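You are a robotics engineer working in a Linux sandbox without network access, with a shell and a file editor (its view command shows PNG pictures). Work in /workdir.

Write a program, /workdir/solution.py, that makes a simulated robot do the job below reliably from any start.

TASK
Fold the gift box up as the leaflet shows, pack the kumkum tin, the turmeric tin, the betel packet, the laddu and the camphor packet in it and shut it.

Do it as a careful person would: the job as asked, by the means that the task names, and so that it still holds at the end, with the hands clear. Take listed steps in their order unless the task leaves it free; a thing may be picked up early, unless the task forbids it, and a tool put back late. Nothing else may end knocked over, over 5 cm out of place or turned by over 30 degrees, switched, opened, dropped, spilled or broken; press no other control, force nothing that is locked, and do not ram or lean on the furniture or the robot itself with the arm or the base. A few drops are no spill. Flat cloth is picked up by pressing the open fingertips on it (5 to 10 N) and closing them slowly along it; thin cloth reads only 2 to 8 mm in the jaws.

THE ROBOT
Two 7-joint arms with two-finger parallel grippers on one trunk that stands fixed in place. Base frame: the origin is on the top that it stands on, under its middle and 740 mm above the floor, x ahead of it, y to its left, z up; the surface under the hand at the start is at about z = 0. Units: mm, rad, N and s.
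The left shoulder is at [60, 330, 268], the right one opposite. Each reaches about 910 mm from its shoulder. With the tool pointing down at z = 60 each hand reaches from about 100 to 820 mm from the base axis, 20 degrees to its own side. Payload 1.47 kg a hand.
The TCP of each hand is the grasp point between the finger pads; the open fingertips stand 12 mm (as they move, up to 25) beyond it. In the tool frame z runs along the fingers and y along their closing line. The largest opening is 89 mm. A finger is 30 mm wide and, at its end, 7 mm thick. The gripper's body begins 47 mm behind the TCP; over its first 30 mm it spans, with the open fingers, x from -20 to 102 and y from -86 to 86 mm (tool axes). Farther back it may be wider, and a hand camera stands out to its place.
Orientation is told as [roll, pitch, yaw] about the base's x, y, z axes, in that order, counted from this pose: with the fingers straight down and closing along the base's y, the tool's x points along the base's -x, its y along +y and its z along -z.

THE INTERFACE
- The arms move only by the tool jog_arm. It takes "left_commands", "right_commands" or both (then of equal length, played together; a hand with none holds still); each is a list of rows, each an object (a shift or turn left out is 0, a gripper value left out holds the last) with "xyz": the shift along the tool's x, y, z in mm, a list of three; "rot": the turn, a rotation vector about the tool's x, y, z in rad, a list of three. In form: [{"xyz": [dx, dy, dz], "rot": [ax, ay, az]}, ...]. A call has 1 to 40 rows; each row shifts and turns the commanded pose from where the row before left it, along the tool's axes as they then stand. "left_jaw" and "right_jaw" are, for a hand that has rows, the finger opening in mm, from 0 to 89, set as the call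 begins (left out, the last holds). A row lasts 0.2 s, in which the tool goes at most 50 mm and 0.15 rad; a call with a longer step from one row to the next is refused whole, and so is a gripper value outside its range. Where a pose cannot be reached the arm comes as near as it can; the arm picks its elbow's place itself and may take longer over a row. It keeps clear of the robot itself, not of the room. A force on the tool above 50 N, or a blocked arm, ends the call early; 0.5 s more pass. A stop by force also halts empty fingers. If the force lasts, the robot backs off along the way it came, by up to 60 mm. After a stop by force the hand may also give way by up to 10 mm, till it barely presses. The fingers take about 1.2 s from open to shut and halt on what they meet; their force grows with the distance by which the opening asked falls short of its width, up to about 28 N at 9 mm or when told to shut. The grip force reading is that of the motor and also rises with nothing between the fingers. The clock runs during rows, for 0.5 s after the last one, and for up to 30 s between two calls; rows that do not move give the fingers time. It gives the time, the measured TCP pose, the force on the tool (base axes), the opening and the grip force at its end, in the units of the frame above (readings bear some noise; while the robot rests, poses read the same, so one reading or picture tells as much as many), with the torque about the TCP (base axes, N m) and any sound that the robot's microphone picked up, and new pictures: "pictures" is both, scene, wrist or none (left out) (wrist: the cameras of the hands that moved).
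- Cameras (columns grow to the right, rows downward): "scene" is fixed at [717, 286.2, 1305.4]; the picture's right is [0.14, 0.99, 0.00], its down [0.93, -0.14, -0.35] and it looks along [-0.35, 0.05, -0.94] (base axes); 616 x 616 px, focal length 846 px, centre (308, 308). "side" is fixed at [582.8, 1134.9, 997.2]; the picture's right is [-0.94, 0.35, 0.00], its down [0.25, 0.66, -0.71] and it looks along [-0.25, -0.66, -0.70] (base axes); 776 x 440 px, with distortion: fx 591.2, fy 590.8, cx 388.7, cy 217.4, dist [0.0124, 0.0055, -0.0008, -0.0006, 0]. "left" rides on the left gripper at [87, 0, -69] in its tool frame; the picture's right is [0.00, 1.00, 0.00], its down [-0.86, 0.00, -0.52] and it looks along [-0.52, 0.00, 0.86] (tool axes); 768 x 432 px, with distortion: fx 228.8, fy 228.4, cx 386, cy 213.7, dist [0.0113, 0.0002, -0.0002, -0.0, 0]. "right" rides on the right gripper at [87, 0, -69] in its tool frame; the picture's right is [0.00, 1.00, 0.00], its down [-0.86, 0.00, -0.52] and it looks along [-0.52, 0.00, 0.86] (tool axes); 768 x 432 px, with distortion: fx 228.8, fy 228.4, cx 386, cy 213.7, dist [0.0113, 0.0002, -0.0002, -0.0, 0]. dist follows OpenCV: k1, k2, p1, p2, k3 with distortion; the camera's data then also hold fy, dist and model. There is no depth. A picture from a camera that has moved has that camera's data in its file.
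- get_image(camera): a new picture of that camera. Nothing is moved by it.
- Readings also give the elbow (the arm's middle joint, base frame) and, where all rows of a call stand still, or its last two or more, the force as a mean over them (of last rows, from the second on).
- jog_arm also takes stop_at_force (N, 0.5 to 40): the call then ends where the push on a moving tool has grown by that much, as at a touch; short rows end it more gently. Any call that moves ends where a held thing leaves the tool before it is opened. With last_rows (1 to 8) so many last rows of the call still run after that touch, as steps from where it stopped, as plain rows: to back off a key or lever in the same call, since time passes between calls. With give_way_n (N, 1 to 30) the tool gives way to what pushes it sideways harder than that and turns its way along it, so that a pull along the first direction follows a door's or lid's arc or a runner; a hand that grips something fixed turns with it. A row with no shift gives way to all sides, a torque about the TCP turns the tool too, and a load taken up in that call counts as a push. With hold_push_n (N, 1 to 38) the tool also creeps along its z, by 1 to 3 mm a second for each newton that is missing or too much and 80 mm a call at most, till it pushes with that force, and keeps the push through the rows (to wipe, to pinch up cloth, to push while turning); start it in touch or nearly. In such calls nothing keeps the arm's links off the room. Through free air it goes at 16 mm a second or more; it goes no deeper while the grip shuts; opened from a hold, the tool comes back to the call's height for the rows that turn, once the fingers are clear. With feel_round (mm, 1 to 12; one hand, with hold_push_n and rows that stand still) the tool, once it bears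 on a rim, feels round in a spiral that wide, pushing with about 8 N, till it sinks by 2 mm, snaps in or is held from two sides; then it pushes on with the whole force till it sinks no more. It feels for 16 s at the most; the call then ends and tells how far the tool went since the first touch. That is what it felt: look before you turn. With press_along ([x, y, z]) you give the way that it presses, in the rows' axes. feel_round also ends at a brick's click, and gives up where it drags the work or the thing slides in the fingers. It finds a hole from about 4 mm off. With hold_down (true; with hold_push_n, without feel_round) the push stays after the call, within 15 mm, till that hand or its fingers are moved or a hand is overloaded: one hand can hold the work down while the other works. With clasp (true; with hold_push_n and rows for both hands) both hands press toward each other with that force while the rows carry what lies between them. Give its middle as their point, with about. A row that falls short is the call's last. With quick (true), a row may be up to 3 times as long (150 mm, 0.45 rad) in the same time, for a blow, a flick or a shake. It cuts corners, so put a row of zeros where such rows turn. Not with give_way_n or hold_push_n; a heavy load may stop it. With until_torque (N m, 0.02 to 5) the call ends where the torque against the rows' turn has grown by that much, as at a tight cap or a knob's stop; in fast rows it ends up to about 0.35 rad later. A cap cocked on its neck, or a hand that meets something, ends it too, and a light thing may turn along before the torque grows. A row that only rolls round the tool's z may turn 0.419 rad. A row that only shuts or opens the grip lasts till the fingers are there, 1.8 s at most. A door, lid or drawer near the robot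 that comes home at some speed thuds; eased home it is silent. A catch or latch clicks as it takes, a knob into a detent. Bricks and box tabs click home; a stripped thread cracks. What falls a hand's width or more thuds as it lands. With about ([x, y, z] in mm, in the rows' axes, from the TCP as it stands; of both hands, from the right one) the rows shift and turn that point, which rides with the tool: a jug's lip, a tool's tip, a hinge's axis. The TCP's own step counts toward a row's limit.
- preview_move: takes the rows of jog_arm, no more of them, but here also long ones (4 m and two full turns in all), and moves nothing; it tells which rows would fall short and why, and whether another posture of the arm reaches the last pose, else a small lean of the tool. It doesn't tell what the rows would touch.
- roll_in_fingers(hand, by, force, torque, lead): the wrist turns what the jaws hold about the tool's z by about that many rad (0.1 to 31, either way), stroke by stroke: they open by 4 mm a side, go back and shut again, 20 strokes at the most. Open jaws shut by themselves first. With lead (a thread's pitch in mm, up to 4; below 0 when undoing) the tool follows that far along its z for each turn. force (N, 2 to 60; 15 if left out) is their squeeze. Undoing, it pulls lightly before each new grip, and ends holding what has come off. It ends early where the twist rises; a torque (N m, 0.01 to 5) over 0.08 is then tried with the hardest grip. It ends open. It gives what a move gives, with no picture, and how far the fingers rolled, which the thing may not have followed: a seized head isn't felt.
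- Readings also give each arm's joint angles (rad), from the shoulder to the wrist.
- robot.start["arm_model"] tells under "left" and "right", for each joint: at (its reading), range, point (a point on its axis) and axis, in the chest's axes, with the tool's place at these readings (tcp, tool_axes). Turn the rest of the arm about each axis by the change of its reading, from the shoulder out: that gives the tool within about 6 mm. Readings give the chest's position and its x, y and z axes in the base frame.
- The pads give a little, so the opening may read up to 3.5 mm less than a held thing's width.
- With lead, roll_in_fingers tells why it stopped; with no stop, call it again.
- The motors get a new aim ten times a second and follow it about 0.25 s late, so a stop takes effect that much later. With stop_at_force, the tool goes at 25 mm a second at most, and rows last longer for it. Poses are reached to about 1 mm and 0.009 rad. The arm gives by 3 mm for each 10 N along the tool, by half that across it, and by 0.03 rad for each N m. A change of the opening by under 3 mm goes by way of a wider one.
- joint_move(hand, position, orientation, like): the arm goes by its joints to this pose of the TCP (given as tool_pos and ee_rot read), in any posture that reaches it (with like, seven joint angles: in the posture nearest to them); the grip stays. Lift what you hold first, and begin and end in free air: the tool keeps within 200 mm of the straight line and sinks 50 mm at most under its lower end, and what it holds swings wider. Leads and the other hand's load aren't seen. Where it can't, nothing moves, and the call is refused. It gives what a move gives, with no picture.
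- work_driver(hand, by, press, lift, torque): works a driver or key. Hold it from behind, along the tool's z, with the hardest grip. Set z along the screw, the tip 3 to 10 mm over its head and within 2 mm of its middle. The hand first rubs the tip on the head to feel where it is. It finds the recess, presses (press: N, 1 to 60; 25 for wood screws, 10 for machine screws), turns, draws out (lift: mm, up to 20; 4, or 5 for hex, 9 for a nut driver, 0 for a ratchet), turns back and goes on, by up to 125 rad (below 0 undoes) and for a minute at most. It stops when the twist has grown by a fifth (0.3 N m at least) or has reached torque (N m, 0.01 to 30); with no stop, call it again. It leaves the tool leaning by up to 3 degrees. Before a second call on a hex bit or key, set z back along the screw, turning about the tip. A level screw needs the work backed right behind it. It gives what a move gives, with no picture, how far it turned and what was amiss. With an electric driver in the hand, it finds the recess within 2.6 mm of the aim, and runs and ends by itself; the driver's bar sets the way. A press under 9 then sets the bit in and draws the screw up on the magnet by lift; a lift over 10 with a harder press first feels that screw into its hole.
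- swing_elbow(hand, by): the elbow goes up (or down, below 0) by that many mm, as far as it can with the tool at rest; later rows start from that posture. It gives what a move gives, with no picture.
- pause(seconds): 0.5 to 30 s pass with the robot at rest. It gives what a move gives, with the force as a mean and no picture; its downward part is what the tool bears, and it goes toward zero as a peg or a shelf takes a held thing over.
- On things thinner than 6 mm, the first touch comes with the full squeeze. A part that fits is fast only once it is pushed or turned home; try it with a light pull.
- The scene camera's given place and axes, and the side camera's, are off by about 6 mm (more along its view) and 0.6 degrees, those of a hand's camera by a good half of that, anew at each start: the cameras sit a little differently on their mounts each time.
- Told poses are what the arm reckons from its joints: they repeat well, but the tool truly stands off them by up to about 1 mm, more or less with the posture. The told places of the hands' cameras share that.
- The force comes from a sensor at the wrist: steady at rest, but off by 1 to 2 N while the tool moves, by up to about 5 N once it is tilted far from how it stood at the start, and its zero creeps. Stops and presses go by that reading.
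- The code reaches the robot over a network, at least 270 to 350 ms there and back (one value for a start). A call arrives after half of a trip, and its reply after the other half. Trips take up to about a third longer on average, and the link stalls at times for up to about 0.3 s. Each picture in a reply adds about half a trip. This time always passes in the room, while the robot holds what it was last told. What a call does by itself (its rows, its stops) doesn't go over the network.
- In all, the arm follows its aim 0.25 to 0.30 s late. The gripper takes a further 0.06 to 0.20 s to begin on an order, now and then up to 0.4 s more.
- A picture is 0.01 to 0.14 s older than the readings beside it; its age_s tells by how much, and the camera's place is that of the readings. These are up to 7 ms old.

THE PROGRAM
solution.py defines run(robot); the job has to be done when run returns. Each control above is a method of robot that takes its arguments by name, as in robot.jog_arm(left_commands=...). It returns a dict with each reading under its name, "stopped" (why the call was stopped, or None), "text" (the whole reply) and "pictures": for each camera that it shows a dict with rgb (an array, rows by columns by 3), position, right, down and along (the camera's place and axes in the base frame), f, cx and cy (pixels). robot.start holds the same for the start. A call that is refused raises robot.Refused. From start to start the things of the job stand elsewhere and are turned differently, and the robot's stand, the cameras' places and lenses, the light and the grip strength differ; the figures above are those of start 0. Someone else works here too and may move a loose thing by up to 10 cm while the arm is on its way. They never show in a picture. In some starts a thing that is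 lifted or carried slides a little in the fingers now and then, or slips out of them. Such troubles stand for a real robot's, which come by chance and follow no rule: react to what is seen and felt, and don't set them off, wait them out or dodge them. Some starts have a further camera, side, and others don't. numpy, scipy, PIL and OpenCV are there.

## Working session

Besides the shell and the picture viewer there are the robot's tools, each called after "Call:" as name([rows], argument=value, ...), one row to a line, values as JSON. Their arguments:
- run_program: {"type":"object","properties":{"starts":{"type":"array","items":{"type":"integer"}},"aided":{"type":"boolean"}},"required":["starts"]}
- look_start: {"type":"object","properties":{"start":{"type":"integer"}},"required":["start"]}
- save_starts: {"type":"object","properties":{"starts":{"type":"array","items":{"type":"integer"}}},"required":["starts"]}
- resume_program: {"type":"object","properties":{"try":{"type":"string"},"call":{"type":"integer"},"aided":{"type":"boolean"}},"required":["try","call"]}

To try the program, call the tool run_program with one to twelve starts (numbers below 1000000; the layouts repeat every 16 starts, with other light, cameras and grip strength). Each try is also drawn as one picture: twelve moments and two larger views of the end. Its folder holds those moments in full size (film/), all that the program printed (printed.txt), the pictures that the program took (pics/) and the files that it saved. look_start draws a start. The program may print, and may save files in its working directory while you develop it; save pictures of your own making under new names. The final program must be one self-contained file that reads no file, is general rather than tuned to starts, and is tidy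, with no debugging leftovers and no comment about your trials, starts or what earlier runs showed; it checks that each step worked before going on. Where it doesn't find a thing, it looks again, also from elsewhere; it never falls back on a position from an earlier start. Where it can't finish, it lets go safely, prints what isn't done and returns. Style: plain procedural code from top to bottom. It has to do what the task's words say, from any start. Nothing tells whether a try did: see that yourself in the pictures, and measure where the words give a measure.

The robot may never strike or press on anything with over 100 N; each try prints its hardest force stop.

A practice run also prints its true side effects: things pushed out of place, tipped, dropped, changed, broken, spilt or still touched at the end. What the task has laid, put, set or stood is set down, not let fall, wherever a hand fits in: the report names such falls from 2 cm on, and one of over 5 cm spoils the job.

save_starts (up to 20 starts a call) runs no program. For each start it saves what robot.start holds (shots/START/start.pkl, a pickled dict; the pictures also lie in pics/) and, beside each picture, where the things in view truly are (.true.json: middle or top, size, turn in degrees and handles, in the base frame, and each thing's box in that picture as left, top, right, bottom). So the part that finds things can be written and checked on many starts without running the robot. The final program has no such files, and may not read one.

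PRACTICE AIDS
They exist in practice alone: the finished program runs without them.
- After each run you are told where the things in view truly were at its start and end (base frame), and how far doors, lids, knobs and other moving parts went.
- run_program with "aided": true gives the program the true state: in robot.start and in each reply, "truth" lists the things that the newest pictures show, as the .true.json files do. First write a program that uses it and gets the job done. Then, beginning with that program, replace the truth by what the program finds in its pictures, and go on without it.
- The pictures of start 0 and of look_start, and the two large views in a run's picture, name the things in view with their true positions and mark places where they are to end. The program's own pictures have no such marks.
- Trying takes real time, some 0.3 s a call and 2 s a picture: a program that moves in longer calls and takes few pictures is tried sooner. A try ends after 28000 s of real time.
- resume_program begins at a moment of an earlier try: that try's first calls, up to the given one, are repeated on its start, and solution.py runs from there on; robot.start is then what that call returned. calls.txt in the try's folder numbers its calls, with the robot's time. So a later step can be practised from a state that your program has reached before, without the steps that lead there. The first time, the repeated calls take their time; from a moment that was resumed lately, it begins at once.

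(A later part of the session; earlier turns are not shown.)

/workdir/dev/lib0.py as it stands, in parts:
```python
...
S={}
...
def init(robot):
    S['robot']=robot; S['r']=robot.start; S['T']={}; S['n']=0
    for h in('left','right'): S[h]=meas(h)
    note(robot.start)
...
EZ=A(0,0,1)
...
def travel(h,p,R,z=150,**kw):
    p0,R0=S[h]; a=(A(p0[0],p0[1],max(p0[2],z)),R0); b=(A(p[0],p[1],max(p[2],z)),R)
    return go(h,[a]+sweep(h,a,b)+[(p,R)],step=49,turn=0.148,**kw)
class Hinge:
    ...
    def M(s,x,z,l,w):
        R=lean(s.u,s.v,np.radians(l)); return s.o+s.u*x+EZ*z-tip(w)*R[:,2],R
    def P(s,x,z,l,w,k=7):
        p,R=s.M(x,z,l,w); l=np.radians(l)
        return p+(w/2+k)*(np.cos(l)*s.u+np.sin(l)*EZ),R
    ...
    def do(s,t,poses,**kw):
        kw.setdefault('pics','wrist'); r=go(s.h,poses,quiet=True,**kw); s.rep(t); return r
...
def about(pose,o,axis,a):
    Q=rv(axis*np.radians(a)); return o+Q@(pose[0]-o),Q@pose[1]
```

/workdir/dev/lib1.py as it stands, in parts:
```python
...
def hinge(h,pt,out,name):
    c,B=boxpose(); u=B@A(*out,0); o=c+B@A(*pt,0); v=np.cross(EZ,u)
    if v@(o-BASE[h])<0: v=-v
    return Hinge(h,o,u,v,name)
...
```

```bash
cd /workdir; cut -c1-170 runs/054_start6/printed.txt | head -32
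```

```text
1    box [306.0, -86.0, 2.0] yaw 165.0 tilt 0 | bw=-0 fw=90 iw=85 lbe=80 ls=90 rbe=85 rfe=90 rs=90 wt=94
3 pinch tipmid 0.4 20.9 lean -0.1 w 9.8 gf 27.6 F 0.1 0.0 M -0.05  [305.0, -86.0, 2.0] 0 [89.5] []
4 move tipmid 121.3 21.8 lean -0.1 w 9.8 gf 27.8 F 0.2 -0.6 M -0.02  [200.0, 69.0, 2.0] 0 [89.5] []
5 open tipmid 0.3 23.0 lean 0.1 w 39.8 gf 0.0 F 0.7 0.1 M -0.11  [200.0, 70.0, 2.0] 0 [89.5] []
6 up tipmid 0.4 112.4 lean -0.1 w 39.8 gf 0.0 F -0.1 0.1 M -0.00  [200.0, 70.0, 2.0] 0 [89.5] []
7 left t 416.7 err [-103.3 -307.3  -86.2] rerr 0.449 pos [226.7 172.7 213.8] F [0.1, 0.4, -0.1] w 39.8 stop stopped in row 7 (left hand): the arm was blocked  []
8    box [200.0, 70.0, 2.0] yaw -180.0 tilt 0 | bw=-0 fw=90 iw=87 lbe=80 lfe=90 ls=90 rbe=85 rs=90 wt=92
10 touch tipmid 2.8 3.0 lean 0.1 w 88.9 gf 0.1 F 0.4 1.6 M -0.17  11 (right hand): the force on the tool change [200.0, 70.0, 5.0] 1 [0.8, 2.0, -1.0] []
z0 3.075782654890265
11 press tipmid 3.6 1.6 lean -1.0 w 89.3 gf 0.2 F -3.1 13.2 M -0.83  [201.0, 70.0, 4.0] 1 [0.7, 2.0, -1.0] []
12 pinch tipmid 5.8 1.3 lean -1.5 w 78.8 gf 25.0 F -4.0 34.3 M -1.11  [203.0, 70.0, 4.0] 1 [0.8, 2.0, -1.0] []
13 tilt tipmid 5.3 2.7 lean 1.0 w 79.6 gf 27.2 F -5.4 39.4 M -1.89  [203.0, 71.0, 4.0] 1 [5.0, 2.0, -1.0] []
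14 tilt tipmid 9.7 -2.4 lean 9.1 w 37.8 gf 3.3 F 4.8 15.0 M 0.31  [183.0, 73.0, 2.0] 0 [-0.0, 1.3, -1.7] []
15 tilt tipmid 18.9 2.6 lean 10.2 w 0.0 gf 17.9 F 1.9 13.8 M -0.06  1 (right hand): the held thing left the tool; [175.0, 72.0, 2.0] 0 [-0.2, 1.4, -1.8] []
16 tilt tipmid 10.3 2.6 lean 17.4 w 0.0 gf 17.4 F 13.7 30.4 M 0.22  [166.0, 74.0, 2.0] 1 [-0.4, 1.2, -1.8] []
17 free tipmid 1.4 12.4 lean 11.5 w 73.3 gf 0.1 F 0.4 0.6 M -0.11  [162.0, 76.0, 2.0] 1 [0.0, 1.9, -1.8] []
18 open tipmid 18.2 15.5 lean 2.7 w 52.3 gf 0.1 F 0.7 0.2 M -0.12  [162.0, 76.0, 2.0] 1 [0.0, 2.3, -1.8] []
19 press tipmid 18.4 0.7 lean -1.1 w 56.6 gf 9.7 F -5.7 26.7 M -0.46  [165.0, 78.0, 3.0] 0 [0.3, 1.7, -1.8] []
20 pinch tipmid 21.5 1.7 lean -1.6 w 46.0 gf 24.2 F -0.7 33.3 M -0.98  [165.0, 78.0, 3.0] 0 [1.4, 1.7, -1.8] []
21 lift tipmid 17.8 8.8 lean -0.5 w 0.0 gf 20.6 F 0.5 -0.1 M -0.08  4 (right hand): the held thing left the tool; [154.0, 78.0, 2.0] 1 [1.0, 2.2, -1.9] []
theta 7.7866875945008385 [ 220.8 -118.6    0. ]
SHORT [17.5 -0.7 -8.4] ['right hand out of reach, approached as far as the arm can: row 3 (row 3: joint 1 at its end (1 is at the shoulder); short by 4.0 mm and 0.07 rad)
```

```bash
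cd /workdir; python3 -c "import mujoco" 2>&1 | tail -1; cat > dev/e39.py <<'EOF'
def pass1(H,L,inset,N,piv,ang):
    h=H.h; w0=L+5+inset; l0=-np.degrees(2.0/w0); ax=np.cross(H.u,EZ)
    def I(x,z,l,w): return H.P(x,z,l,w,0)
    travel(h,*I(-inset,10,l0,w0),jaw=w0,quiet=True,z=100)
    H.do('touch',[I(-inset,-6,l0,w0)],step=1,stop_at_force=3,pics='none')
    H.do('press',[],still=5,hold_push_n=N,pics='none')
    H.do('pinch',[],jaw=w0-12,still=7,hold_push_n=N,pics='none')
    p0=(S[h][0]-EZ*N*0.0,S[h][1])
    H.do('tilt',[about(p0,H.o+piv*H.u+1.5*EZ,ax,a) for a in np.linspace(0,ang,5)[1:]],turn=0.149,pics='wrist')
    H.do('free',[H.M(L/2,40,10,w0)],jaw=w0,pics='wrist')
    print('RESULT',H.name,inset,N,piv,ang,S['T']['gift box '+H.name]['now'])
def run(robot):
    init(robot)
    k=int(abs(robot.start['pictures']['scene']['position'][0])*10)%4
    V=[(17,12,0,30),(30,12,-15,26),(17,20,0,30),(17,8,4,30)]
    for j,(pt,out,name,L) in enumerate((((101.6,0),(1,0),'right side',51.4),((-101.6,0),(-1,0),'left side',51.4),((97,190),(1,0),'right lid wing',43))):
        pass1(hinge('left',pt,out,name),L,*V[(k+j)%4])
EOF
cat dev/lib0.py dev/lib1.py dev/e39.py > solution.py
```

```text
(no output)
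```

Call:
run_program(starts=[6,22,38,54], aided=true)

```text
start 6: the program ran to its end; ended at 47 s after 18 calls; force stops 0; side effects: none; picture: runs/055_start6/film.png
truly, at the start (base frame, mm): gift box middle [587.0, 462.0, 2.0], turned -127.0 degrees; kumkum tin middle [439.0, 122.0, 19.0], turned 19.0 degrees; gift box inside top [588.0, 461.0, 3.0], turned -127.0 degrees; turmeric tin middle [507.0, 169.0, 19.0], turned 23.0 degrees; betel packet middle [360.0, 256.0, 19.0], turned 31.0 degrees; laddu middle [435.0, 211.0, 24.0], turned 27.0 degrees; camphor packet middle [434.0, 302.0, 19.0], turned 35.0 degrees; gift box right front ear middle [439.0, 415.0, 2.0], turned to -0.0 degrees (shut 90.0, open 0.0); gift box inner wall middle [470.0, 551.0, 2.0], turned to -0.0 degrees (shut 90.0, open 0.0); gift box wall top middle [492.0, 534.0, 2.0], turned to -0.0 degrees (shut 90.0, open 0.0); gift box front wall middle [515.0, 516.0, 2.0], turned to -0.0 degrees (shut 90.0, open 0.0); gift box right side middle [510.0, 361.0, 2.0], turned to 0.0 degrees (shut 90.0, open 0.0); gift box left front ear middle [592.0, 618.0, 2.0], turned to -0.0 degrees (shut 90.0, open 0.0); gift box leaflet middle [459.0, 803.0, 133.0], turned 36.0 degrees; purple felt board middle [435.0, 211.0, 5.0], turned 29.0 degrees; gift box right back ear middle [582.0, 307.0, 2.0], turned to 0.0 degrees (shut 90.0, open 0.0)
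truly, at the end (base frame, mm): gift box middle [586.0, 462.0, 2.0], turned -127.0 degrees; kumkum tin middle [439.0, 122.0, 19.0], turned 19.0 degrees; gift box inside top [587.0, 461.0, 3.0], turned -127.0 degrees; turmeric tin middle [507.0, 169.0, 19.0], turned 23.0 degrees; betel packet middle [360.0, 256.0, 19.0], turned 31.0 degrees; laddu middle [435.0, 211.0, 24.0], turned 27.0 degrees; camphor packet middle [434.0, 302.0, 19.0], turned 35.0 degrees; gift box right lid wing middle [658.0, 263.0, 3.0], turned to 6.0 degrees (shut 90.0, open 0.0); gift box right back ear middle [580.0, 306.0, 3.0], turned to 0.1 degrees (shut 90.0, open 0.0); gift box lid middle [725.0, 357.0, 2.0], turned to 0.0 degrees (shut 90.0, open 0.0); gift box lid flap middle [789.0, 309.0, 2.0], turned to 0.2 degrees (shut 90.0, open 0.0); gift box back wall middle [657.0, 408.0, 2.0], turned to -0.0 degrees (shut 90.0, open 0.0); gift box right side middle [509.0, 360.0, 3.0], turned to 3.3 degrees (shut 90.0, open 0.0); gift box left lid wing middle [797.0, 447.0, 2.0], turned to 0.2 degrees (shut 90.0, open 0.0); purple felt board middle [435.0, 211.0, 5.0], turned 29.0 degrees; gift box left back ear middle [733.0, 509.0, 2.0], turned to 0.2 degrees (shut 90.0, open 0.0)
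truly, parts that move: gift box right front ear turns from 90 (shut) to 0 (open) degrees: -0 at the start, -0 to -0 on the way, 0 at the end; gift box inner wall turns from 90 (shut) to 0 (open) degrees: -0 at the start, -0 to -0 on the way, 0 at the end; gift box wall top turns from 90 (shut) to 0 (open) degrees: -0 at the start, -0 to -0 on the way, 0 at the end; gift box front wall turns from 90 (shut) to 0 (open) degrees: -0 at the start, -0 to 0.1 on the way, 0.1 at the end; gift box right side turns from 90 (shut) to 0 (open) degrees: 0 at the start, 0 to 3.3 on the way, 3.3 at the end; gift box left front ear turns from 90 (shut) to 0 (open) degrees: -0 at the start, -0 to -0 on the way, -0 at the end; gift box right back ear turns from 90 (shut) to 0 (open) degrees: 0 at the start, 0 to 0.1 on the way, 0.1 at the end; gift box back wall turns from 90 (shut) to 0 (open) degrees: -0 at the start, -0.1 to 0.1 on the way, -0 at the end
2 touch tipmid 19.3 2.3 lean -1.6 w 72.9 gf 0.5 F 0.9 1.1 M -0.07  11 (left hand): the force on the tool changed [587.0, 462.0, 2.0] 0 [0.0] []
3 press tipmid 17.4 1.2 lean -1.1 w 76.8 gf 8.7 F 2.0 18.8 M 0.46  [587.0, 462.0, 2.0] 0 [0.0] []
4 pinch tipmid 18.2 1.8 lean -2.1 w 65.5 gf 14.2 F 4.8 18.9 M -0.12  [587.0, 461.0, 2.0] 0 [0.1] []
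5 tilt tipmid 11.9 5.8 lean 24.8 w 62.8 gf 0.1 F 1.0 2.9 M -0.04  4 (left hand): the held thing left the tool;  [584.0, 460.0, 2.0] 0 [3.2] []
6 free tipmid 26.8 39.0 lean 10.1 w 73.7 gf 0.1 F 0.0 0.4 M 0.01  [583.0, 460.0, 2.0] 0 [3.2] []
RESULT right side 17 20 0 30 3.2
8 touch tipmid 19.1 2.4 lean -1.7 w 74.1 gf 0.0 F -0.4 0.9 M -0.04  9 (left hand): the force on the tool changed  [583.0, 460.0, 2.0] 0 [0.1] []
9 press tipmid 19.9 1.9 lean -1.8 w 74.9 gf 3.0 F -0.9 7.3 M -0.29  [584.0, 461.0, 2.0] 0 [0.1] []
10 pinch tipmid 20.9 2.2 lean -1.4 w 64.0 gf 6.8 F 0.4 8.0 M -0.31  [585.0, 461.0, 2.0] 0 [0.9] []
11 tilt tipmid 19.9 7.4 lean 9.2 w 62.0 gf 0.8 F 0.2 -0.9 M -0.05  3 (left hand): the held thing left the tool;  [590.0, 464.0, 2.0] 0 [0.6] []
12 free tipmid 26.3 40.5 lean 10.0 w 73.7 gf 0.1 F 0.2 -0.3 M -0.02  [590.0, 464.0, 2.0] 0 [0.6] []
RESULT left side 17 8 4 30 0.6
14 touch tipmid 13.8 2.4 lean -1.8 w 64.4 gf 0.2 F 0.1 0.4 M -0.03  10 (left hand): the force on the tool changed [590.0, 464.0, 2.0] 0 [0.1] []
15 press tipmid 11.9 1.6 lean -1.7 w 65.9 gf 4.3 F 1.8 12.4 M 0.16  [590.0, 464.0, 2.0] 0 [0.1] []
16 pinch tipmid 13.6 2.0 lean -2.4 w 56.2 gf 7.9 F 2.7 10.6 M -0.09  [590.0, 464.0, 2.0] 0 [0.2] []
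17 tilt tipmid 5.7 7.9 lean 25.6 w 53.8 gf 0.1 F 0.7 2.3 M 0.02  4 (left hand): the held thing left the tool;  [586.0, 461.0, 2.0] 0 [6.0] []
18 free tipmid 21.3 39.0 lean 10.3 w 64.7 gf 0.1 F 0.0 -0.1 M 0.00  [586.0, 462.0, 2.0] 0 [6.0] []
RESULT right lid wing 17 12 0 30 6.0

start 22: the program ran to its end; ended at 47 s after 18 calls; force stops 0; side effects: none; picture: runs/055_start22/film.png
truly, at the start (base frame, mm): gift box middle [587.0, 462.0, 2.0], turned -127.0 degrees; kumkum tin middle [439.0, 122.0, 19.0], turned 19.0 degrees; gift box inside top [588.0, 461.0, 3.0], turned -127.0 degrees; turmeric tin middle [507.0, 169.0, 19.0], turned 23.0 degrees; betel packet middle [360.0, 256.0, 19.0], turned 31.0 degrees; laddu middle [435.0, 211.0, 24.0], turned 27.0 degrees; camphor packet middle [434.0, 302.0, 19.0], turned 35.0 degrees; gift box inner wall middle [470.0, 551.0, 2.0], turned to -0.0 degrees (shut 90.0, open 0.0); gift box wall top middle [492.0, 534.0, 2.0], turned to -0.0 degrees (shut 90.0, open 0.0); gift box right front ear middle [439.0, 415.0, 2.0], turned to -0.0 degrees (shut 90.0, open 0.0); gift box front wall middle [515.0, 516.0, 2.0], turned to -0.0 degrees (shut 90.0, open 0.0); purple felt board middle [435.0, 211.0, 5.0], turned 29.0 degrees; gift box leaflet middle [459.0, 803.0, 133.0], turned 36.0 degrees; gift box right side middle [510.0, 361.0, 2.0], turned to 0.0 degrees (shut 90.0, open 0.0); gift box left front ear middle [592.0, 618.0, 2.0], turned to -0.0 degrees (shut 90.0, open 0.0); gift box right back ear middle [582.0, 307.0, 2.0], turned to 0.0 degrees (shut 90.0, open 0.0)
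truly, at the end (base frame, mm): gift box middle [588.0, 459.0, 2.0], turned -127.0 degrees; kumkum tin middle [439.0, 122.0, 19.0], turned 19.0 degrees; gift box inside top [589.0, 458.0, 3.0], turned -127.0 degrees; turmeric tin middle [507.0, 169.0, 19.0], turned 23.0 degrees; betel packet middle [360.0, 256.0, 19.0], turned 31.0 degrees; laddu middle [435.0, 211.0, 24.0], turned 27.0 degrees; camphor packet middle [434.0, 302.0, 19.0], turned 35.0 degrees; gift box right lid wing middle [660.0, 261.0, 4.0], turned to 6.1 degrees (shut 90.0, open 0.0); gift box right back ear middle [583.0, 304.0, 2.0], turned to 0.1 degrees (shut 90.0, open 0.0); gift box lid middle [728.0, 355.0, 2.0], turned to 0.0 degrees (shut 90.0, open 0.0); gift box lid flap middle [792.0, 307.0, 2.0], turned to 0.3 degrees (shut 90.0, open 0.0); gift box back wall middle [660.0, 406.0, 2.0], turned to -0.0 degrees (shut 90.0, open 0.0); gift box right side middle [512.0, 358.0, 2.0], turned to 0.3 degrees (shut 90.0, open 0.0); gift box left lid wing middle [799.0, 446.0, 2.0], turned to 0.2 degrees (shut 90.0, open 0.0); purple felt board middle [435.0, 211.0, 5.0], turned 29.0 degrees; gift box left back ear middle [736.0, 507.0, 2.0], turned to 0.2 degrees (shut 90.0, open 0.0)
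truly, parts that move: gift box inner wall turns from 90 (shut) to 0 (open) degrees: -0 at the start, -0 to -0 on the way, 0 at the end; gift box wall top turns from 90 (shut) to 0 (open) degrees: -0 at the start, -0 to -0 on the way, 0 at the end; gift box right front ear turns from 90 (shut) to 0 (open) degrees: -0 at the start, -0 to -0 on the way, 0 at the end; gift box front wall turns from 90 (shut) to 0 (open) degrees: -0 at the start, -0 to 0.2 on the way, 0.1 at the end; gift box right side turns from 90 (shut) to 0 (open) degrees: 0 at the start, 0 to 0.3 on the way, 0.3 at the end; gift box left front ear turns from 90 (shut) to 0 (open) degrees: -0 at the start, -0 to -0 on the way, 0 at the end; gift box right back ear turns from 90 (shut) to 0 (open) degrees: 0 at the start, 0 to 0.1 on the way, 0.1 at the end; gift box back wall turns from 90 (shut) to 0 (open) degrees: -0 at the start, -0.1 to -0 on the way, -0 at the end
2 touch tipmid 19.3 1.8 lean -1.7 w 72.7 gf 0.0 F 0.7 0.8 M -0.04  11 (left hand): the force on the tool changed [587.0, 462.0, 2.0] 0 [0.0] []
3 press tipmid 18.3 1.1 lean -1.5 w 74.9 gf 5.2 F 2.0 12.6 M 0.17  [587.0, 462.0, 2.0] 0 [0.0] []
4 pinch tipmid 18.8 1.4 lean -2.3 w 59.2 gf 0.0 F 0.3 -0.2 M -0.05  3 (left hand): the held thing left the tool;  [589.0, 464.0, 2.0] 0 [0.3] []
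5 tilt tipmid 15.0 12.6 lean 27.7 w 62.5 gf 1.1 F -1.8 4.7 M -0.21  [586.0, 460.0, 2.0] 0 [0.3] []
6 free tipmid 25.1 39.8 lean 10.3 w 73.3 gf 0.0 F 0.0 0.1 M -0.01  [586.0, 460.0, 2.0] 0 [0.3] []
RESULT right side 17 12 0 30 0.3
8 touch tipmid 13.1 1.4 lean -1.5 w 86.4 gf 0.4 F -0.6 1.3 M 0.00  10 (left hand): the force on the tool changed [586.0, 460.0, 2.0] 0 [0.0] []
9 press tipmid 14.5 1.2 lean -1.7 w 88.7 gf 6.1 F -3.4 11.5 M -0.40  [587.0, 461.0, 2.0] 0 [0.0] []
10 pinch tipmid 15.9 1.0 lean -1.5 w 76.0 gf 6.6 F 1.0 11.4 M -0.37  [589.0, 462.0, 2.0] 0 [0.0] []
11 tilt tipmid 14.7 7.8 lean 1.1 w 88.4 gf 0.0 F -0.8 0.5 M 0.10  2 (left hand): the held thing left the tool;  [589.0, 461.0, 2.0] 0 [0.4] []
12 free tipmid 27.3 39.0 lean 9.9 w 86.4 gf 0.1 F -0.2 -0.8 M 0.07  [589.0, 461.0, 2.0] 0 [0.4] []
RESULT left side 30 12 -15 26 0.4
14 touch tipmid 13.9 1.3 lean -2.1 w 64.4 gf 0.1 F 0.4 0.8 M -0.04  10 (left hand): the force on the tool changed [589.0, 461.0, 2.0] 0 [0.0] []
15 press tipmid 12.3 0.8 lean -1.6 w 67.7 gf 7.5 F 4.4 20.8 M 0.46  [590.0, 461.0, 2.0] 0 [0.0] []
16 pinch tipmid 14.1 1.0 lean -2.3 w 55.6 gf 12.3 F 6.1 20.6 M -0.02  [591.0, 459.0, 2.0] 0 [0.3] []
17 tilt tipmid 4.0 3.2 lean 27.0 w 63.2 gf 2.6 F -1.1 1.8 M -0.01  4 (left hand): the held thing left the tool;  [589.0, 461.0, 2.0] 0 [6.1] []
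18 free tipmid 24.4 38.7 lean 10.1 w 64.8 gf 0.1 F 0.2 0.1 M -0.04  [588.0, 459.0, 2.0] 0 [6.1] []
RESULT right lid wing 17 20 0 30 6.1

start 38: the program ran to its end; ended at 49 s after 18 calls; force stops 0; side effects: none; picture: runs/055_start38/film.png
truly, at the start (base frame, mm): gift box middle [587.0, 462.0, 2.0], turned -127.0 degrees; kumkum tin middle [439.0, 122.0, 19.0], turned 19.0 degrees; gift box inside top [588.0, 461.0, 3.0], turned -127.0 degrees; turmeric tin middle [507.0, 169.0, 19.0], turned 23.0 degrees; betel packet middle [360.0, 256.0, 19.0], turned 31.0 degrees; laddu middle [435.0, 211.0, 24.0], turned 27.0 degrees; camphor packet middle [434.0, 302.0, 19.0], turned 35.0 degrees; gift box right front ear middle [439.0, 415.0, 2.0], turned to -0.0 degrees (shut 90.0, open 0.0); gift box wall top middle [492.0, 534.0, 2.0], turned to -0.0 degrees (shut 90.0, open 0.0); gift box front wall middle [515.0, 516.0, 2.0], turned to -0.0 degrees (shut 90.0, open 0.0); gift box inner wall middle [470.0, 551.0, 2.0], turned to -0.0 degrees (shut 90.0, open 0.0); gift box right side middle [510.0, 361.0, 2.0], turned to 0.0 degrees (shut 90.0, open 0.0); gift box right back ear middle [582.0, 307.0, 2.0], turned to 0.0 degrees (shut 90.0, open 0.0); gift box left front ear middle [592.0, 618.0, 2.0], turned to -0.0 degrees (shut 90.0, open 0.0); gift box back wall middle [659.0, 408.0, 2.0], turned to -0.0 degrees (shut 90.0, open 0.0); gift box left side middle [664.0, 564.0, 2.0], turned to 0.0 degrees (shut 90.0, open 0.0)
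truly, at the end (base frame, mm): gift box middle [588.0, 465.0, 2.0], turned -127.0 degrees; kumkum tin middle [439.0, 122.0, 19.0], turned 19.0 degrees; gift box inside top [589.0, 464.0, 3.0], turned -127.0 degrees; turmeric tin middle [507.0, 169.0, 19.0], turned 23.0 degrees; betel packet middle [360.0, 256.0, 19.0], turned 31.0 degrees; laddu middle [435.0, 211.0, 24.0], turned 27.0 degrees; camphor packet middle [434.0, 302.0, 19.0], turned 35.0 degrees; gift box right lid wing middle [660.0, 266.0, 2.0], turned to 0.1 degrees (shut 90.0, open 0.0); gift box right back ear middle [583.0, 310.0, 2.0], turned to 0.1 degrees (shut 90.0, open 0.0); gift box lid middle [727.0, 361.0, 2.0], turned to 0.0 degrees (shut 90.0, open 0.0); gift box lid flap middle [791.0, 313.0, 2.0], turned to 0.1 degrees (shut 90.0, open 0.0); gift box back wall middle [660.0, 411.0, 2.0], turned to -0.0 degrees (shut 90.0, open 0.0); gift box right side middle [511.0, 363.0, 2.0], turned to 0.2 degrees (shut 90.0, open 0.0); gift box left lid wing middle [799.0, 451.0, 2.0], turned to 0.1 degrees (shut 90.0, open 0.0); purple felt board middle [435.0, 211.0, 5.0], turned 29.0 degrees; gift box left back ear middle [735.0, 513.0, 2.0], turned to 0.2 degrees (shut 90.0, open 0.0)
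truly, parts that move: gift box right front ear turns from 90 (shut) to 0 (open) degrees: -0 at the start, -0 to -0 on the way, 0 at the end; gift box wall top turns from 90 (shut) to 0 (open) degrees: -0 at the start, -0 to -0 on the way, -0 at the end; gift box front wall turns from 90 (shut) to 0 (open) degrees: -0 at the start, -0 to 0.1 on the way, 0 at the end; gift box inner wall turns from 90 (shut) to 0 (open) degrees: -0 at the start, -0 to -0 on the way, -0 at the end; gift box right side turns from 90 (shut) to 0 (open) degrees: 0 at the start, 0 to 0.2 on the way, 0.2 at the end; gift box right back ear turns from 90 (shut) to 0 (open) degrees: 0 at the start, 0 to 0.1 on the way, 0.1 at the end; gift box left front ear turns from 90 (shut) to 0 (open) degrees: -0 at the start, -0 to 0.1 on the way, 0.1 at the end; gift box back wall turns from 90 (shut) to 0 (open) degrees: -0 at the start, -0 to -0 on the way, -0 at the end
2 touch tipmid 19.5 1.7 lean -1.7 w 72.8 gf 0.1 F 0.2 0.6 M 0.01  10 (left hand): the force on the tool changed [587.0, 462.0, 2.0] 0 [0.0] []
3 press tipmid 18.2 1.6 lean -1.7 w 74.5 gf 3.0 F 0.8 7.5 M 0.09  [587.0, 462.0, 2.0] 0 [0.0] []
4 pinch tipmid 18.5 1.5 lean -2.1 w 63.6 gf 6.2 F 1.9 9.2 M -0.09  [587.0, 462.0, 2.0] 0 [0.0] []
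5 tilt tipmid 11.4 8.4 lean 16.2 w 62.3 gf 0.1 F -0.6 0.1 M 0.12  4 (left hand): the held thing left the tool;  [582.0, 459.0, 2.0] 0 [0.2] []
6 free tipmid 27.3 40.0 lean 10.0 w 73.5 gf 0.0 F -0.1 -0.3 M 0.01  [582.0, 459.0, 2.0] 0 [0.2] []
RESULT right side 17 8 4 30 0.2
8 touch tipmid 18.5 1.4 lean -1.7 w 73.5 gf 0.2 F 0.2 0.8 M -0.09  11 (left hand): the force on the tool changed [582.0, 459.0, 2.0] 0 [0.0] []
9 press tipmid 19.3 1.1 lean -1.9 w 76.0 gf 4.7 F -3.0 11.9 M -0.40  [582.0, 459.0, 2.0] 0 [0.0] []
10 pinch tipmid 20.6 1.4 lean -1.8 w 64.8 gf 9.4 F -0.5 12.1 M -0.44  [584.0, 460.0, 2.0] 0 [0.3] []
11 tilt tipmid 17.3 5.4 lean 9.8 w 61.6 gf 0.0 F 0.0 -0.2 M -0.05  4 (left hand): the held thing left the tool;  [591.0, 466.0, 2.0] 0 [0.4] []
12 free tipmid 26.1 40.0 lean 10.0 w 73.5 gf 0.1 F 0.1 -0.6 M -0.01  [591.0, 466.0, 2.0] 0 [0.4] []
RESULT left side 17 12 0 30 0.4
14 touch tipmid 7.8 1.7 lean -1.6 w 77.5 gf 0.2 F 0.1 1.3 M 0.02  10 (left hand): the force on the tool changed [591.0, 466.0, 2.0] 0 [0.0] []
15 press tipmid 6.6 1.0 lean -1.5 w 80.4 gf 5.2 F 1.1 11.9 M 0.14  [591.0, 466.0, 2.0] 0 [0.0] []
16 pinch tipmid 7.6 1.0 lean -1.9 w 69.5 gf 9.0 F 2.7 12.2 M -0.07  [591.0, 465.0, 2.0] 0 [0.1] []
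17 tilt tipmid 0.7 7.1 lean 15.7 w 66.3 gf 0.1 F 0.5 1.8 M -0.06  4 (left hand): the held thing left the tool;  [588.0, 465.0, 2.0] 0 [0.1] []
18 free tipmid 23.0 39.7 lean 9.9 w 78.1 gf 0.0 F 0.1 -0.5 M -0.01  [588.0, 465.0, 2.0] 0 [0.1] []
RESULT right lid wing 30 12 -15 26 0.1

start 54: the program ran to its end; ended at 47 s after 18 calls; force stops 0; side effects: none; picture: runs/055_start54/film.png
truly, at the start (base frame, mm): gift box middle [587.0, 462.0, 2.0], turned -127.0 degrees; kumkum tin middle [439.0, 122.0, 19.0], turned 19.0 degrees; gift box inside top [588.0, 461.0, 3.0], turned -127.0 degrees; turmeric tin middle [507.0, 169.0, 19.0], turned 23.0 degrees; betel packet middle [360.0, 256.0, 19.0], turned 31.0 degrees; laddu middle [435.0, 211.0, 24.0], turned 27.0 degrees; camphor packet middle [434.0, 302.0, 19.0], turned 35.0 degrees; gift box inner wall middle [470.0, 551.0, 2.0], turned to -0.0 degrees (shut 90.0, open 0.0); gift box wall top middle [492.0, 534.0, 2.0], turned to -0.0 degrees (shut 90.0, open 0.0); gift box right front ear middle [439.0, 415.0, 2.0], turned to -0.0 degrees (shut 90.0, open 0.0); gift box front wall middle [515.0, 516.0, 2.0], turned to -0.0 degrees (shut 90.0, open 0.0); purple felt board middle [435.0, 211.0, 5.0], turned 29.0 degrees; gift box right side middle [510.0, 361.0, 2.0], turned to 0.0 degrees (shut 90.0, open 0.0); gift box leaflet middle [459.0, 803.0, 133.0], turned 36.0 degrees; gift box left front ear middle [592.0, 618.0, 2.0], turned to -0.0 degrees (shut 90.0, open 0.0); gift box left side middle [664.0, 563.0, 2.0], turned to 0.0 degrees (shut 90.0, open 0.0)
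truly, at the end (base frame, mm): gift box middle [586.0, 462.0, 2.0], turned -127.0 degrees; kumkum tin middle [439.0, 122.0, 19.0], turned 19.0 degrees; gift box inside top [588.0, 461.0, 3.0], turned -127.0 degrees; turmeric tin middle [507.0, 169.0, 19.0], turned 23.0 degrees; betel packet middle [360.0, 256.0, 19.0], turned 31.0 degrees; laddu middle [435.0, 211.0, 24.0], turned 27.0 degrees; camphor packet middle [434.0, 302.0, 19.0], turned 35.0 degrees; gift box right lid wing middle [660.0, 263.0, 4.0], turned to 7.9 degrees (shut 90.0, open 0.0); gift box right back ear middle [582.0, 306.0, 3.0], turned to 0.1 degrees (shut 90.0, open 0.0); gift box lid middle [726.0, 358.0, 2.0], turned to 0.0 degrees (shut 90.0, open 0.0); gift box lid flap middle [791.0, 310.0, 2.0], turned to 0.2 degrees (shut 90.0, open 0.0); gift box back wall middle [658.0, 408.0, 2.0], turned to -0.0 degrees (shut 90.0, open 0.0); gift box right side middle [511.0, 360.0, 3.0], turned to 3.4 degrees (shut 90.0, open 0.0); gift box left lid wing middle [798.0, 449.0, 2.0], turned to 0.3 degrees (shut 90.0, open 0.0); purple felt board middle [435.0, 211.0, 5.0], turned 29.0 degrees; gift box left back ear middle [734.0, 510.0, 2.0], turned to 0.2 degrees (shut 90.0, open 0.0)
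truly, parts that move: gift box inner wall turns from 90 (shut) to 0 (open) degrees: -0 at the start, -0 to -0 on the way, -0 at the end; gift box wall top turns from 90 (shut) to 0 (open) degrees: -0 at the start, -0 to -0 on the way, -0 at the end; gift box right front ear turns from 90 (shut) to 0 (open) degrees: -0 at the start, -0 to -0 on the way, 0 at the end; gift box front wall turns from 90 (shut) to 0 (open) degrees: -0 at the start, -0 to 0.1 on the way, 0.1 at the end; gift box right side turns from 90 (shut) to 0 (open) degrees: 0 at the start, 0 to 3.4 on the way, 3.4 at the end; gift box left front ear turns from 90 (shut) to 0 (open) degrees: -0 at the start, -0 to 0.1 on the way, 0.1 at the end; gift box left side turns from 90 (shut) to 0 (open) degrees: 0 at the start, 0 to 1 on the way, 1 at the end; gift box right back ear turns from 90 (shut) to 0 (open) degrees: 0 at the start, 0 to 0.1 on the way, 0.1 at the end
2 touch tipmid 19.6 2.0 lean -1.6 w 72.8 gf 0.3 F -0.2 0.4 M 0.01  9 (left hand): the force on the tool changed  [587.0, 462.0, 2.0] 0 [0.0] []
3 press tipmid 17.5 0.8 lean -1.0 w 78.0 gf 8.3 F 3.0 19.2 M 0.42  [587.0, 462.0, 2.0] 0 [0.0] []
4 pinch tipmid 18.5 1.3 lean -2.0 w 66.4 gf 14.3 F 5.9 20.8 M -0.09  [587.0, 460.0, 2.0] 0 [0.1] []
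5 tilt tipmid 12.8 4.8 lean 24.7 w 60.0 gf 0.0 F 0.9 3.0 M -0.08  4 (left hand): the held thing left the tool;  [581.0, 459.0, 2.0] 0 [3.3] []
6 free tipmid 26.4 38.5 lean 10.3 w 73.2 gf 0.0 F 0.0 -0.1 M -0.00  [582.0, 461.0, 2.0] 0 [3.3] []
RESULT right side 17 20 0 30 3.3
8 touch tipmid 19.5 1.7 lean -1.8 w 73.6 gf 0.4 F -0.2 0.9 M -0.04  9 (left hand): the force on the tool changed  [582.0, 461.0, 2.0] 0 [0.1] []
9 press tipmid 20.2 1.5 lean -1.8 w 74.4 gf 3.4 F -1.8 7.6 M -0.24  [582.0, 461.0, 2.0] 0 [0.1] []
10 pinch tipmid 21.4 1.6 lean -1.8 w 64.0 gf 6.8 F -0.9 9.0 M -0.28  [584.0, 462.0, 2.0] 0 [0.3] []
11 tilt tipmid 19.5 6.2 lean 8.3 w 61.2 gf 0.1 F -3.5 8.3 M 0.10  3 (left hand): the held thing left the tool;  [589.0, 464.0, 2.0] 0 [1.0] []
12 free tipmid 26.4 39.3 lean 10.7 w 72.8 gf 0.1 F 0.3 -0.1 M -0.00  [588.0, 464.0, 2.0] 0 [1.0] []
RESULT left side 17 8 4 30 1.0
14 touch tipmid 14.1 1.6 lean -2.3 w 64.8 gf 0.2 F 0.1 0.9 M -0.03  7 (left hand): the force on the tool changed  [588.0, 464.0, 2.0] 0 [0.0] []
15 press tipmid 13.3 1.5 lean -2.0 w 66.8 gf 3.6 F 2.7 11.9 M 0.22  [589.0, 464.0, 2.0] 0 [0.0] []
16 pinch tipmid 14.2 1.4 lean -2.4 w 56.0 gf 8.7 F 3.6 13.2 M 0.01  [589.0, 463.0, 2.0] 0 [0.2] []
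17 tilt tipmid 8.4 6.5 lean 27.0 w 53.6 gf 0.0 F 1.3 2.7 M -0.04  4 (left hand): the held thing left the tool;  [586.0, 461.0, 2.0] 0 [7.9] []
18 free tipmid 20.0 40.2 lean 10.0 w 64.4 gf 0.0 F 0.0 -0.1 M 0.00  [586.0, 462.0, 2.0] 0 [7.9] []
RESULT right lid wing 17 12 0 30 7.9
```

```bash
cd /workdir; ls runs | tail -4; for r in $(ls runs | tail -4); do echo == $r; cut -c1-150 runs/$r/printed.txt; done
```

```text
055_start22
055_start38
055_start54
055_start6
== 055_start22
2 touch tipmid 19.3 1.8 lean -1.7 w 72.7 gf 0.0 F 0.7 0.8 M -0.04  11 (left hand): the force on the tool changed [587.0, 462.0, 2.0] 0 [0.0] []
3 press tipmid 18.3 1.1 lean -1.5 w 74.9 gf 5.2 F 2.0 12.6 M 0.17  [587.0, 462.0, 2.0] 0 [0.0] []
4 pinch tipmid 18.8 1.4 lean -2.3 w 59.2 gf 0.0 F 0.3 -0.2 M -0.05  3 (left hand): the held thing left the tool;  [589.0, 464.0, 2.0] 0 [0.3] []
5 tilt tipmid 15.0 12.6 lean 27.7 w 62.5 gf 1.1 F -1.8 4.7 M -0.21  [586.0, 460.0, 2.0] 0 [0.3] []
6 free tipmid 25.1 39.8 lean 10.3 w 73.3 gf 0.0 F 0.0 0.1 M -0.01  [586.0, 460.0, 2.0] 0 [0.3] []
RESULT right side 17 12 0 30 0.3
8 touch tipmid 13.1 1.4 lean -1.5 w 86.4 gf 0.4 F -0.6 1.3 M 0.00  10 (left hand): the force on the tool changed [586.0, 460.0, 2.0] 0 [0.0] []
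9 press tipmid 14.5 1.2 lean -1.7 w 88.7 gf 6.1 F -3.4 11.5 M -0.40  [587.0, 461.0, 2.0] 0 [0.0] []
10 pinch tipmid 15.9 1.0 lean -1.5 w 76.0 gf 6.6 F 1.0 11.4 M -0.37  [589.0, 462.0, 2.0] 0 [0.0] []
11 tilt tipmid 14.7 7.8 lean 1.1 w 88.4 gf 0.0 F -0.8 0.5 M 0.10  2 (left hand): the held thing left the tool;  [589.0, 461.0, 2.0] 0 [0.4] []
12 free tipmid 27.3 39.0 lean 9.9 w 86.4 gf 0.1 F -0.2 -0.8 M 0.07  [589.0, 461.0, 2.0] 0 [0.4] []
RESULT left side 30 12 -15 26 0.4
14 touch tipmid 13.9 1.3 lean -2.1 w 64.4 gf 0.1 F 0.4 0.8 M -0.04  10 (left hand): the force on the tool changed [589.0, 461.0, 2.0] 0 [0.0] []
15 press tipmid 12.3 0.8 lean -1.6 w 67.7 gf 7.5 F 4.4 20.8 M 0.46  [590.0, 461.0, 2.0] 0 [0.0] []
16 pinch tipmid 14.1 1.0 lean -2.3 w 55.6 gf 12.3 F 6.1 20.6 M -0.02  [591.0, 459.0, 2.0] 0 [0.3] []
17 tilt tipmid 4.0 3.2 lean 27.0 w 63.2 gf 2.6 F -1.1 1.8 M -0.01  4 (left hand): the held thing left the tool;  [589.0, 461.0, 2.0] 0 [6.1] []
18 free tipmid 24.4 38.7 lean 10.1 w 64.8 gf 0.1 F 0.2 0.1 M -0.04  [588.0, 459.0, 2.0] 0 [6.1] []
RESULT right lid wing 17 20 0 30 6.1
== 055_start38
2 touch tipmid 19.5 1.7 lean -1.7 w 72.8 gf 0.1 F 0.2 0.6 M 0.01  10 (left hand): the force on the tool changed [587.0, 462.0, 2.0] 0 [0.0] []
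3 press tipmid 18.2 1.6 lean -1.7 w 74.5 gf 3.0 F 0.8 7.5 M 0.09  [587.0, 462.0, 2.0] 0 [0.0] []
4 pinch tipmid 18.5 1.5 lean -2.1 w 63.6 gf 6.2 F 1.9 9.2 M -0.09  [587.0, 462.0, 2.0] 0 [0.0] []
5 tilt tipmid 11.4 8.4 lean 16.2 w 62.3 gf 0.1 F -0.6 0.1 M 0.12  4 (left hand): the held thing left the tool;  [582.0, 459.0, 2.0] 0 [0.2] []
6 free tipmid 27.3 40.0 lean 10.0 w 73.5 gf 0.0 F -0.1 -0.3 M 0.01  [582.0, 459.0, 2.0] 0 [0.2] []
RESULT right side 17 8 4 30 0.2
8 touch tipmid 18.5 1.4 lean -1.7 w 73.5 gf 0.2 F 0.2 0.8 M -0.09  11 (left hand): the force on the tool changed [582.0, 459.0, 2.0] 0 [0.0] []
9 press tipmid 19.3 1.1 lean -1.9 w 76.0 gf 4.7 F -3.0 11.9 M -0.40  [582.0, 459.0, 2.0] 0 [0.0] []
10 pinch tipmid 20.6 1.4 lean -1.8 w 64.8 gf 9.4 F -0.5 12.1 M -0.44  [584.0, 460.0, 2.0] 0 [0.3] []
11 tilt tipmid 17.3 5.4 lean 9.8 w 61.6 gf 0.0 F 0.0 -0.2 M -0.05  4 (left hand): the held thing left the tool;  [591.0, 466.0, 2.0] 0 [0.4] []
12 free tipmid 26.1 40.0 lean 10.0 w 73.5 gf 0.1 F 0.1 -0.6 M -0.01  [591.0, 466.0, 2.0] 0 [0.4] []
RESULT left side 17 12 0 30 0.4
14 touch tipmid 7.8 1.7 lean -1.6 w 77.5 gf 0.2 F 0.1 1.3 M 0.02  10 (left hand): the force on the tool changed [591.0, 466.0, 2.0] 0 [0.0] []
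15 press tipmid 6.6 1.0 lean -1.5 w 80.4 gf 5.2 F 1.1 11.9 M 0.14  [591.0, 466.0, 2.0] 0 [0.0] []
16 pinch tipmid 7.6 1.0 lean -1.9 w 69.5 gf 9.0 F 2.7 12.2 M -0.07  [591.0, 465.0, 2.0] 0 [0.1] []
17 tilt tipmid 0.7 7.1 lean 15.7 w 66.3 gf 0.1 F 0.5 1.8 M -0.06  4 (left hand): the held thing left the tool;  [588.0, 465.0, 2.0] 0 [0.1] []
18 free tipmid 23.0 39.7 lean 9.9 w 78.1 gf 0.0 F 0.1 -0.5 M -0.01  [588.0, 465.0, 2.0] 0 [0.1] []
RESULT right lid wing 30 12 -15 26 0.1
== 055_start54
2 touch tipmid 19.6 2.0 lean -1.6 w 72.8 gf 0.3 F -0.2 0.4 M 0.01  9 (left hand): the force on the tool changed  [587.0, 462.0, 2.0] 0 [0.0] []
3 press tipmid 17.5 0.8 lean -1.0 w 78.0 gf 8.3 F 3.0 19.2 M 0.42  [587.0, 462.0, 2.0] 0 [0.0] []
4 pinch tipmid 18.5 1.3 lean -2.0 w 66.4 gf 14.3 F 5.9 20.8 M -0.09  [587.0, 460.0, 2.0] 0 [0.1] []
5 tilt tipmid 12.8 4.8 lean 24.7 w 60.0 gf 0.0 F 0.9 3.0 M -0.08  4 (left hand): the held thing left the tool;  [581.0, 459.0, 2.0] 0 [3.3] []
6 free tipmid 26.4 38.5 lean 10.3 w 73.2 gf 0.0 F 0.0 -0.1 M -0.00  [582.0, 461.0, 2.0] 0 [3.3] []
RESULT right side 17 20 0 30 3.3
8 touch tipmid 19.5 1.7 lean -1.8 w 73.6 gf 0.4 F -0.2 0.9 M -0.04  9 (left hand): the force on the tool changed  [582.0, 461.0, 2.0] 0 [0.1] []
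9 press tipmid 20.2 1.5 lean -1.8 w 74.4 gf 3.4 F -1.8 7.6 M -0.24  [582.0, 461.0, 2.0] 0 [0.1] []
10 pinch tipmid 21.4 1.6 lean -1.8 w 64.0 gf 6.8 F -0.9 9.0 M -0.28  [584.0, 462.0, 2.0] 0 [0.3] []
11 tilt tipmid 19.5 6.2 lean 8.3 w 61.2 gf 0.1 F -3.5 8.3 M 0.10  3 (left hand): the held thing left the tool;  [589.0, 464.0, 2.0] 0 [1.0] []
12 free tipmid 26.4 39.3 lean 10.7 w 72.8 gf 0.1 F 0.3 -0.1 M -0.00  [588.0, 464.0, 2.0] 0 [1.0] []
RESULT left side 17 8 4 30 1.0
14 touch tipmid 14.1 1.6 lean -2.3 w 64.8 gf 0.2 F 0.1 0.9 M -0.03  7 (left hand): the force on the tool changed  [588.0, 464.0, 2.0] 0 [0.0] []
15 press tipmid 13.3 1.5 lean -2.0 w 66.8 gf 3.6 F 2.7 11.9 M 0.22  [589.0, 464.0, 2.0] 0 [0.0] []
16 pinch tipmid 14.2 1.4 lean -2.4 w 56.0 gf 8.7 F 3.6 13.2 M 0.01  [589.0, 463.0, 2.0] 0 [0.2] []
17 tilt tipmid 8.4 6.5 lean 27.0 w 53.6 gf 0.0 F 1.3 2.7 M -0.04  4 (left hand): the held thing left the tool;  [586.0, 461.0, 2.0] 0 [7.9] []
18 free tipmid 20.0 40.2 lean 10.0 w 64.4 gf 0.0 F 0.0 -0.1 M 0.00  [586.0, 462.0, 2.0] 0 [7.9] []
RESULT right lid wing 17 12 0 30 7.9
== 055_start6
2 touch tipmid 19.3 2.3 lean -1.6 w 72.9 gf 0.5 F 0.9 1.1 M -0.07  11 (left hand): the force on the tool changed [587.0, 462.0, 2.0] 0 [0.0] []
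3 press tipmid 17.4 1.2 lean -1.1 w 76.8 gf 8.7 F 2.0 18.8 M 0.46  [587.0, 462.0, 2.0] 0 [0.0] []
4 pinch tipmid 18.2 1.8 lean -2.1 w 65.5 gf 14.2 F 4.8 18.9 M -0.12  [587.0, 461.0, 2.0] 0 [0.1] []
5 tilt tipmid 11.9 5.8 lean 24.8 w 62.8 gf 0.1 F 1.0 2.9 M -0.04  4 (left hand): the held thing left the tool;  [584.0, 460.0, 2.0] 0 [3.2] []
6 free tipmid 26.8 39.0 lean 10.1 w 73.7 gf 0.1 F 0.0 0.4 M 0.01  [583.0, 460.0, 2.0] 0 [3.2] []
RESULT right side 17 20 0 30 3.2
8 touch tipmid 19.1 2.4 lean -1.7 w 74.1 gf 0.0 F -0.4 0.9 M -0.04  9 (left hand): the force on the tool changed  [583.0, 460.0, 2.0] 0 [0.1] []
9 press tipmid 19.9 1.9 lean -1.8 w 74.9 gf 3.0 F -0.9 7.3 M -0.29  [584.0, 461.0, 2.0] 0 [0.1] []
10 pinch tipmid 20.9 2.2 lean -1.4 w 64.0 gf 6.8 F 0.4 8.0 M -0.31  [585.0, 461.0, 2.0] 0 [0.9] []
11 tilt tipmid 19.9 7.4 lean 9.2 w 62.0 gf 0.8 F 0.2 -0.9 M -0.05  3 (left hand): the held thing left the tool;  [590.0, 464.0, 2.0] 0 [0.6] []
12 free tipmid 26.3 40.5 lean 10.0 w 73.7 gf 0.1 F 0.2 -0.3 M -0.02  [590.0, 464.0, 2.0] 0 [0.6] []
RESULT left side 17 8 4 30 0.6
14 touch tipmid 13.8 2.4 lean -1.8 w 64.4 gf 0.2 F 0.1 0.4 M -0.03  10 (left hand): the force on the tool changed [590.0, 464.0, 2.0] 0 [0.1] []
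15 press tipmid 11.9 1.6 lean -1.7 w 65.9 gf 4.3 F 1.8 12.4 M 0.16  [590.0, 464.0, 2.0] 0 [0.1] []
16 pinch tipmid 13.6 2.0 lean -2.4 w 56.2 gf 7.9 F 2.7 10.6 M -0.09  [590.0, 464.0, 2.0] 0 [0.2] []
17 tilt tipmid 5.7 7.9 lean 25.6 w 53.8 gf 0.1 F 0.7 2.3 M 0.02  4 (left hand): the held thing left the tool;  [586.0, 461.0, 2.0] 0 [6.0] []
18 free tipmid 21.3 39.0 lean 10.3 w 64.7 gf 0.1 F 0.0 -0.1 M 0.00  [586.0, 462.0, 2.0] 0 [6.0] []
RESULT right lid wing 17 12 0 30 6.0
```

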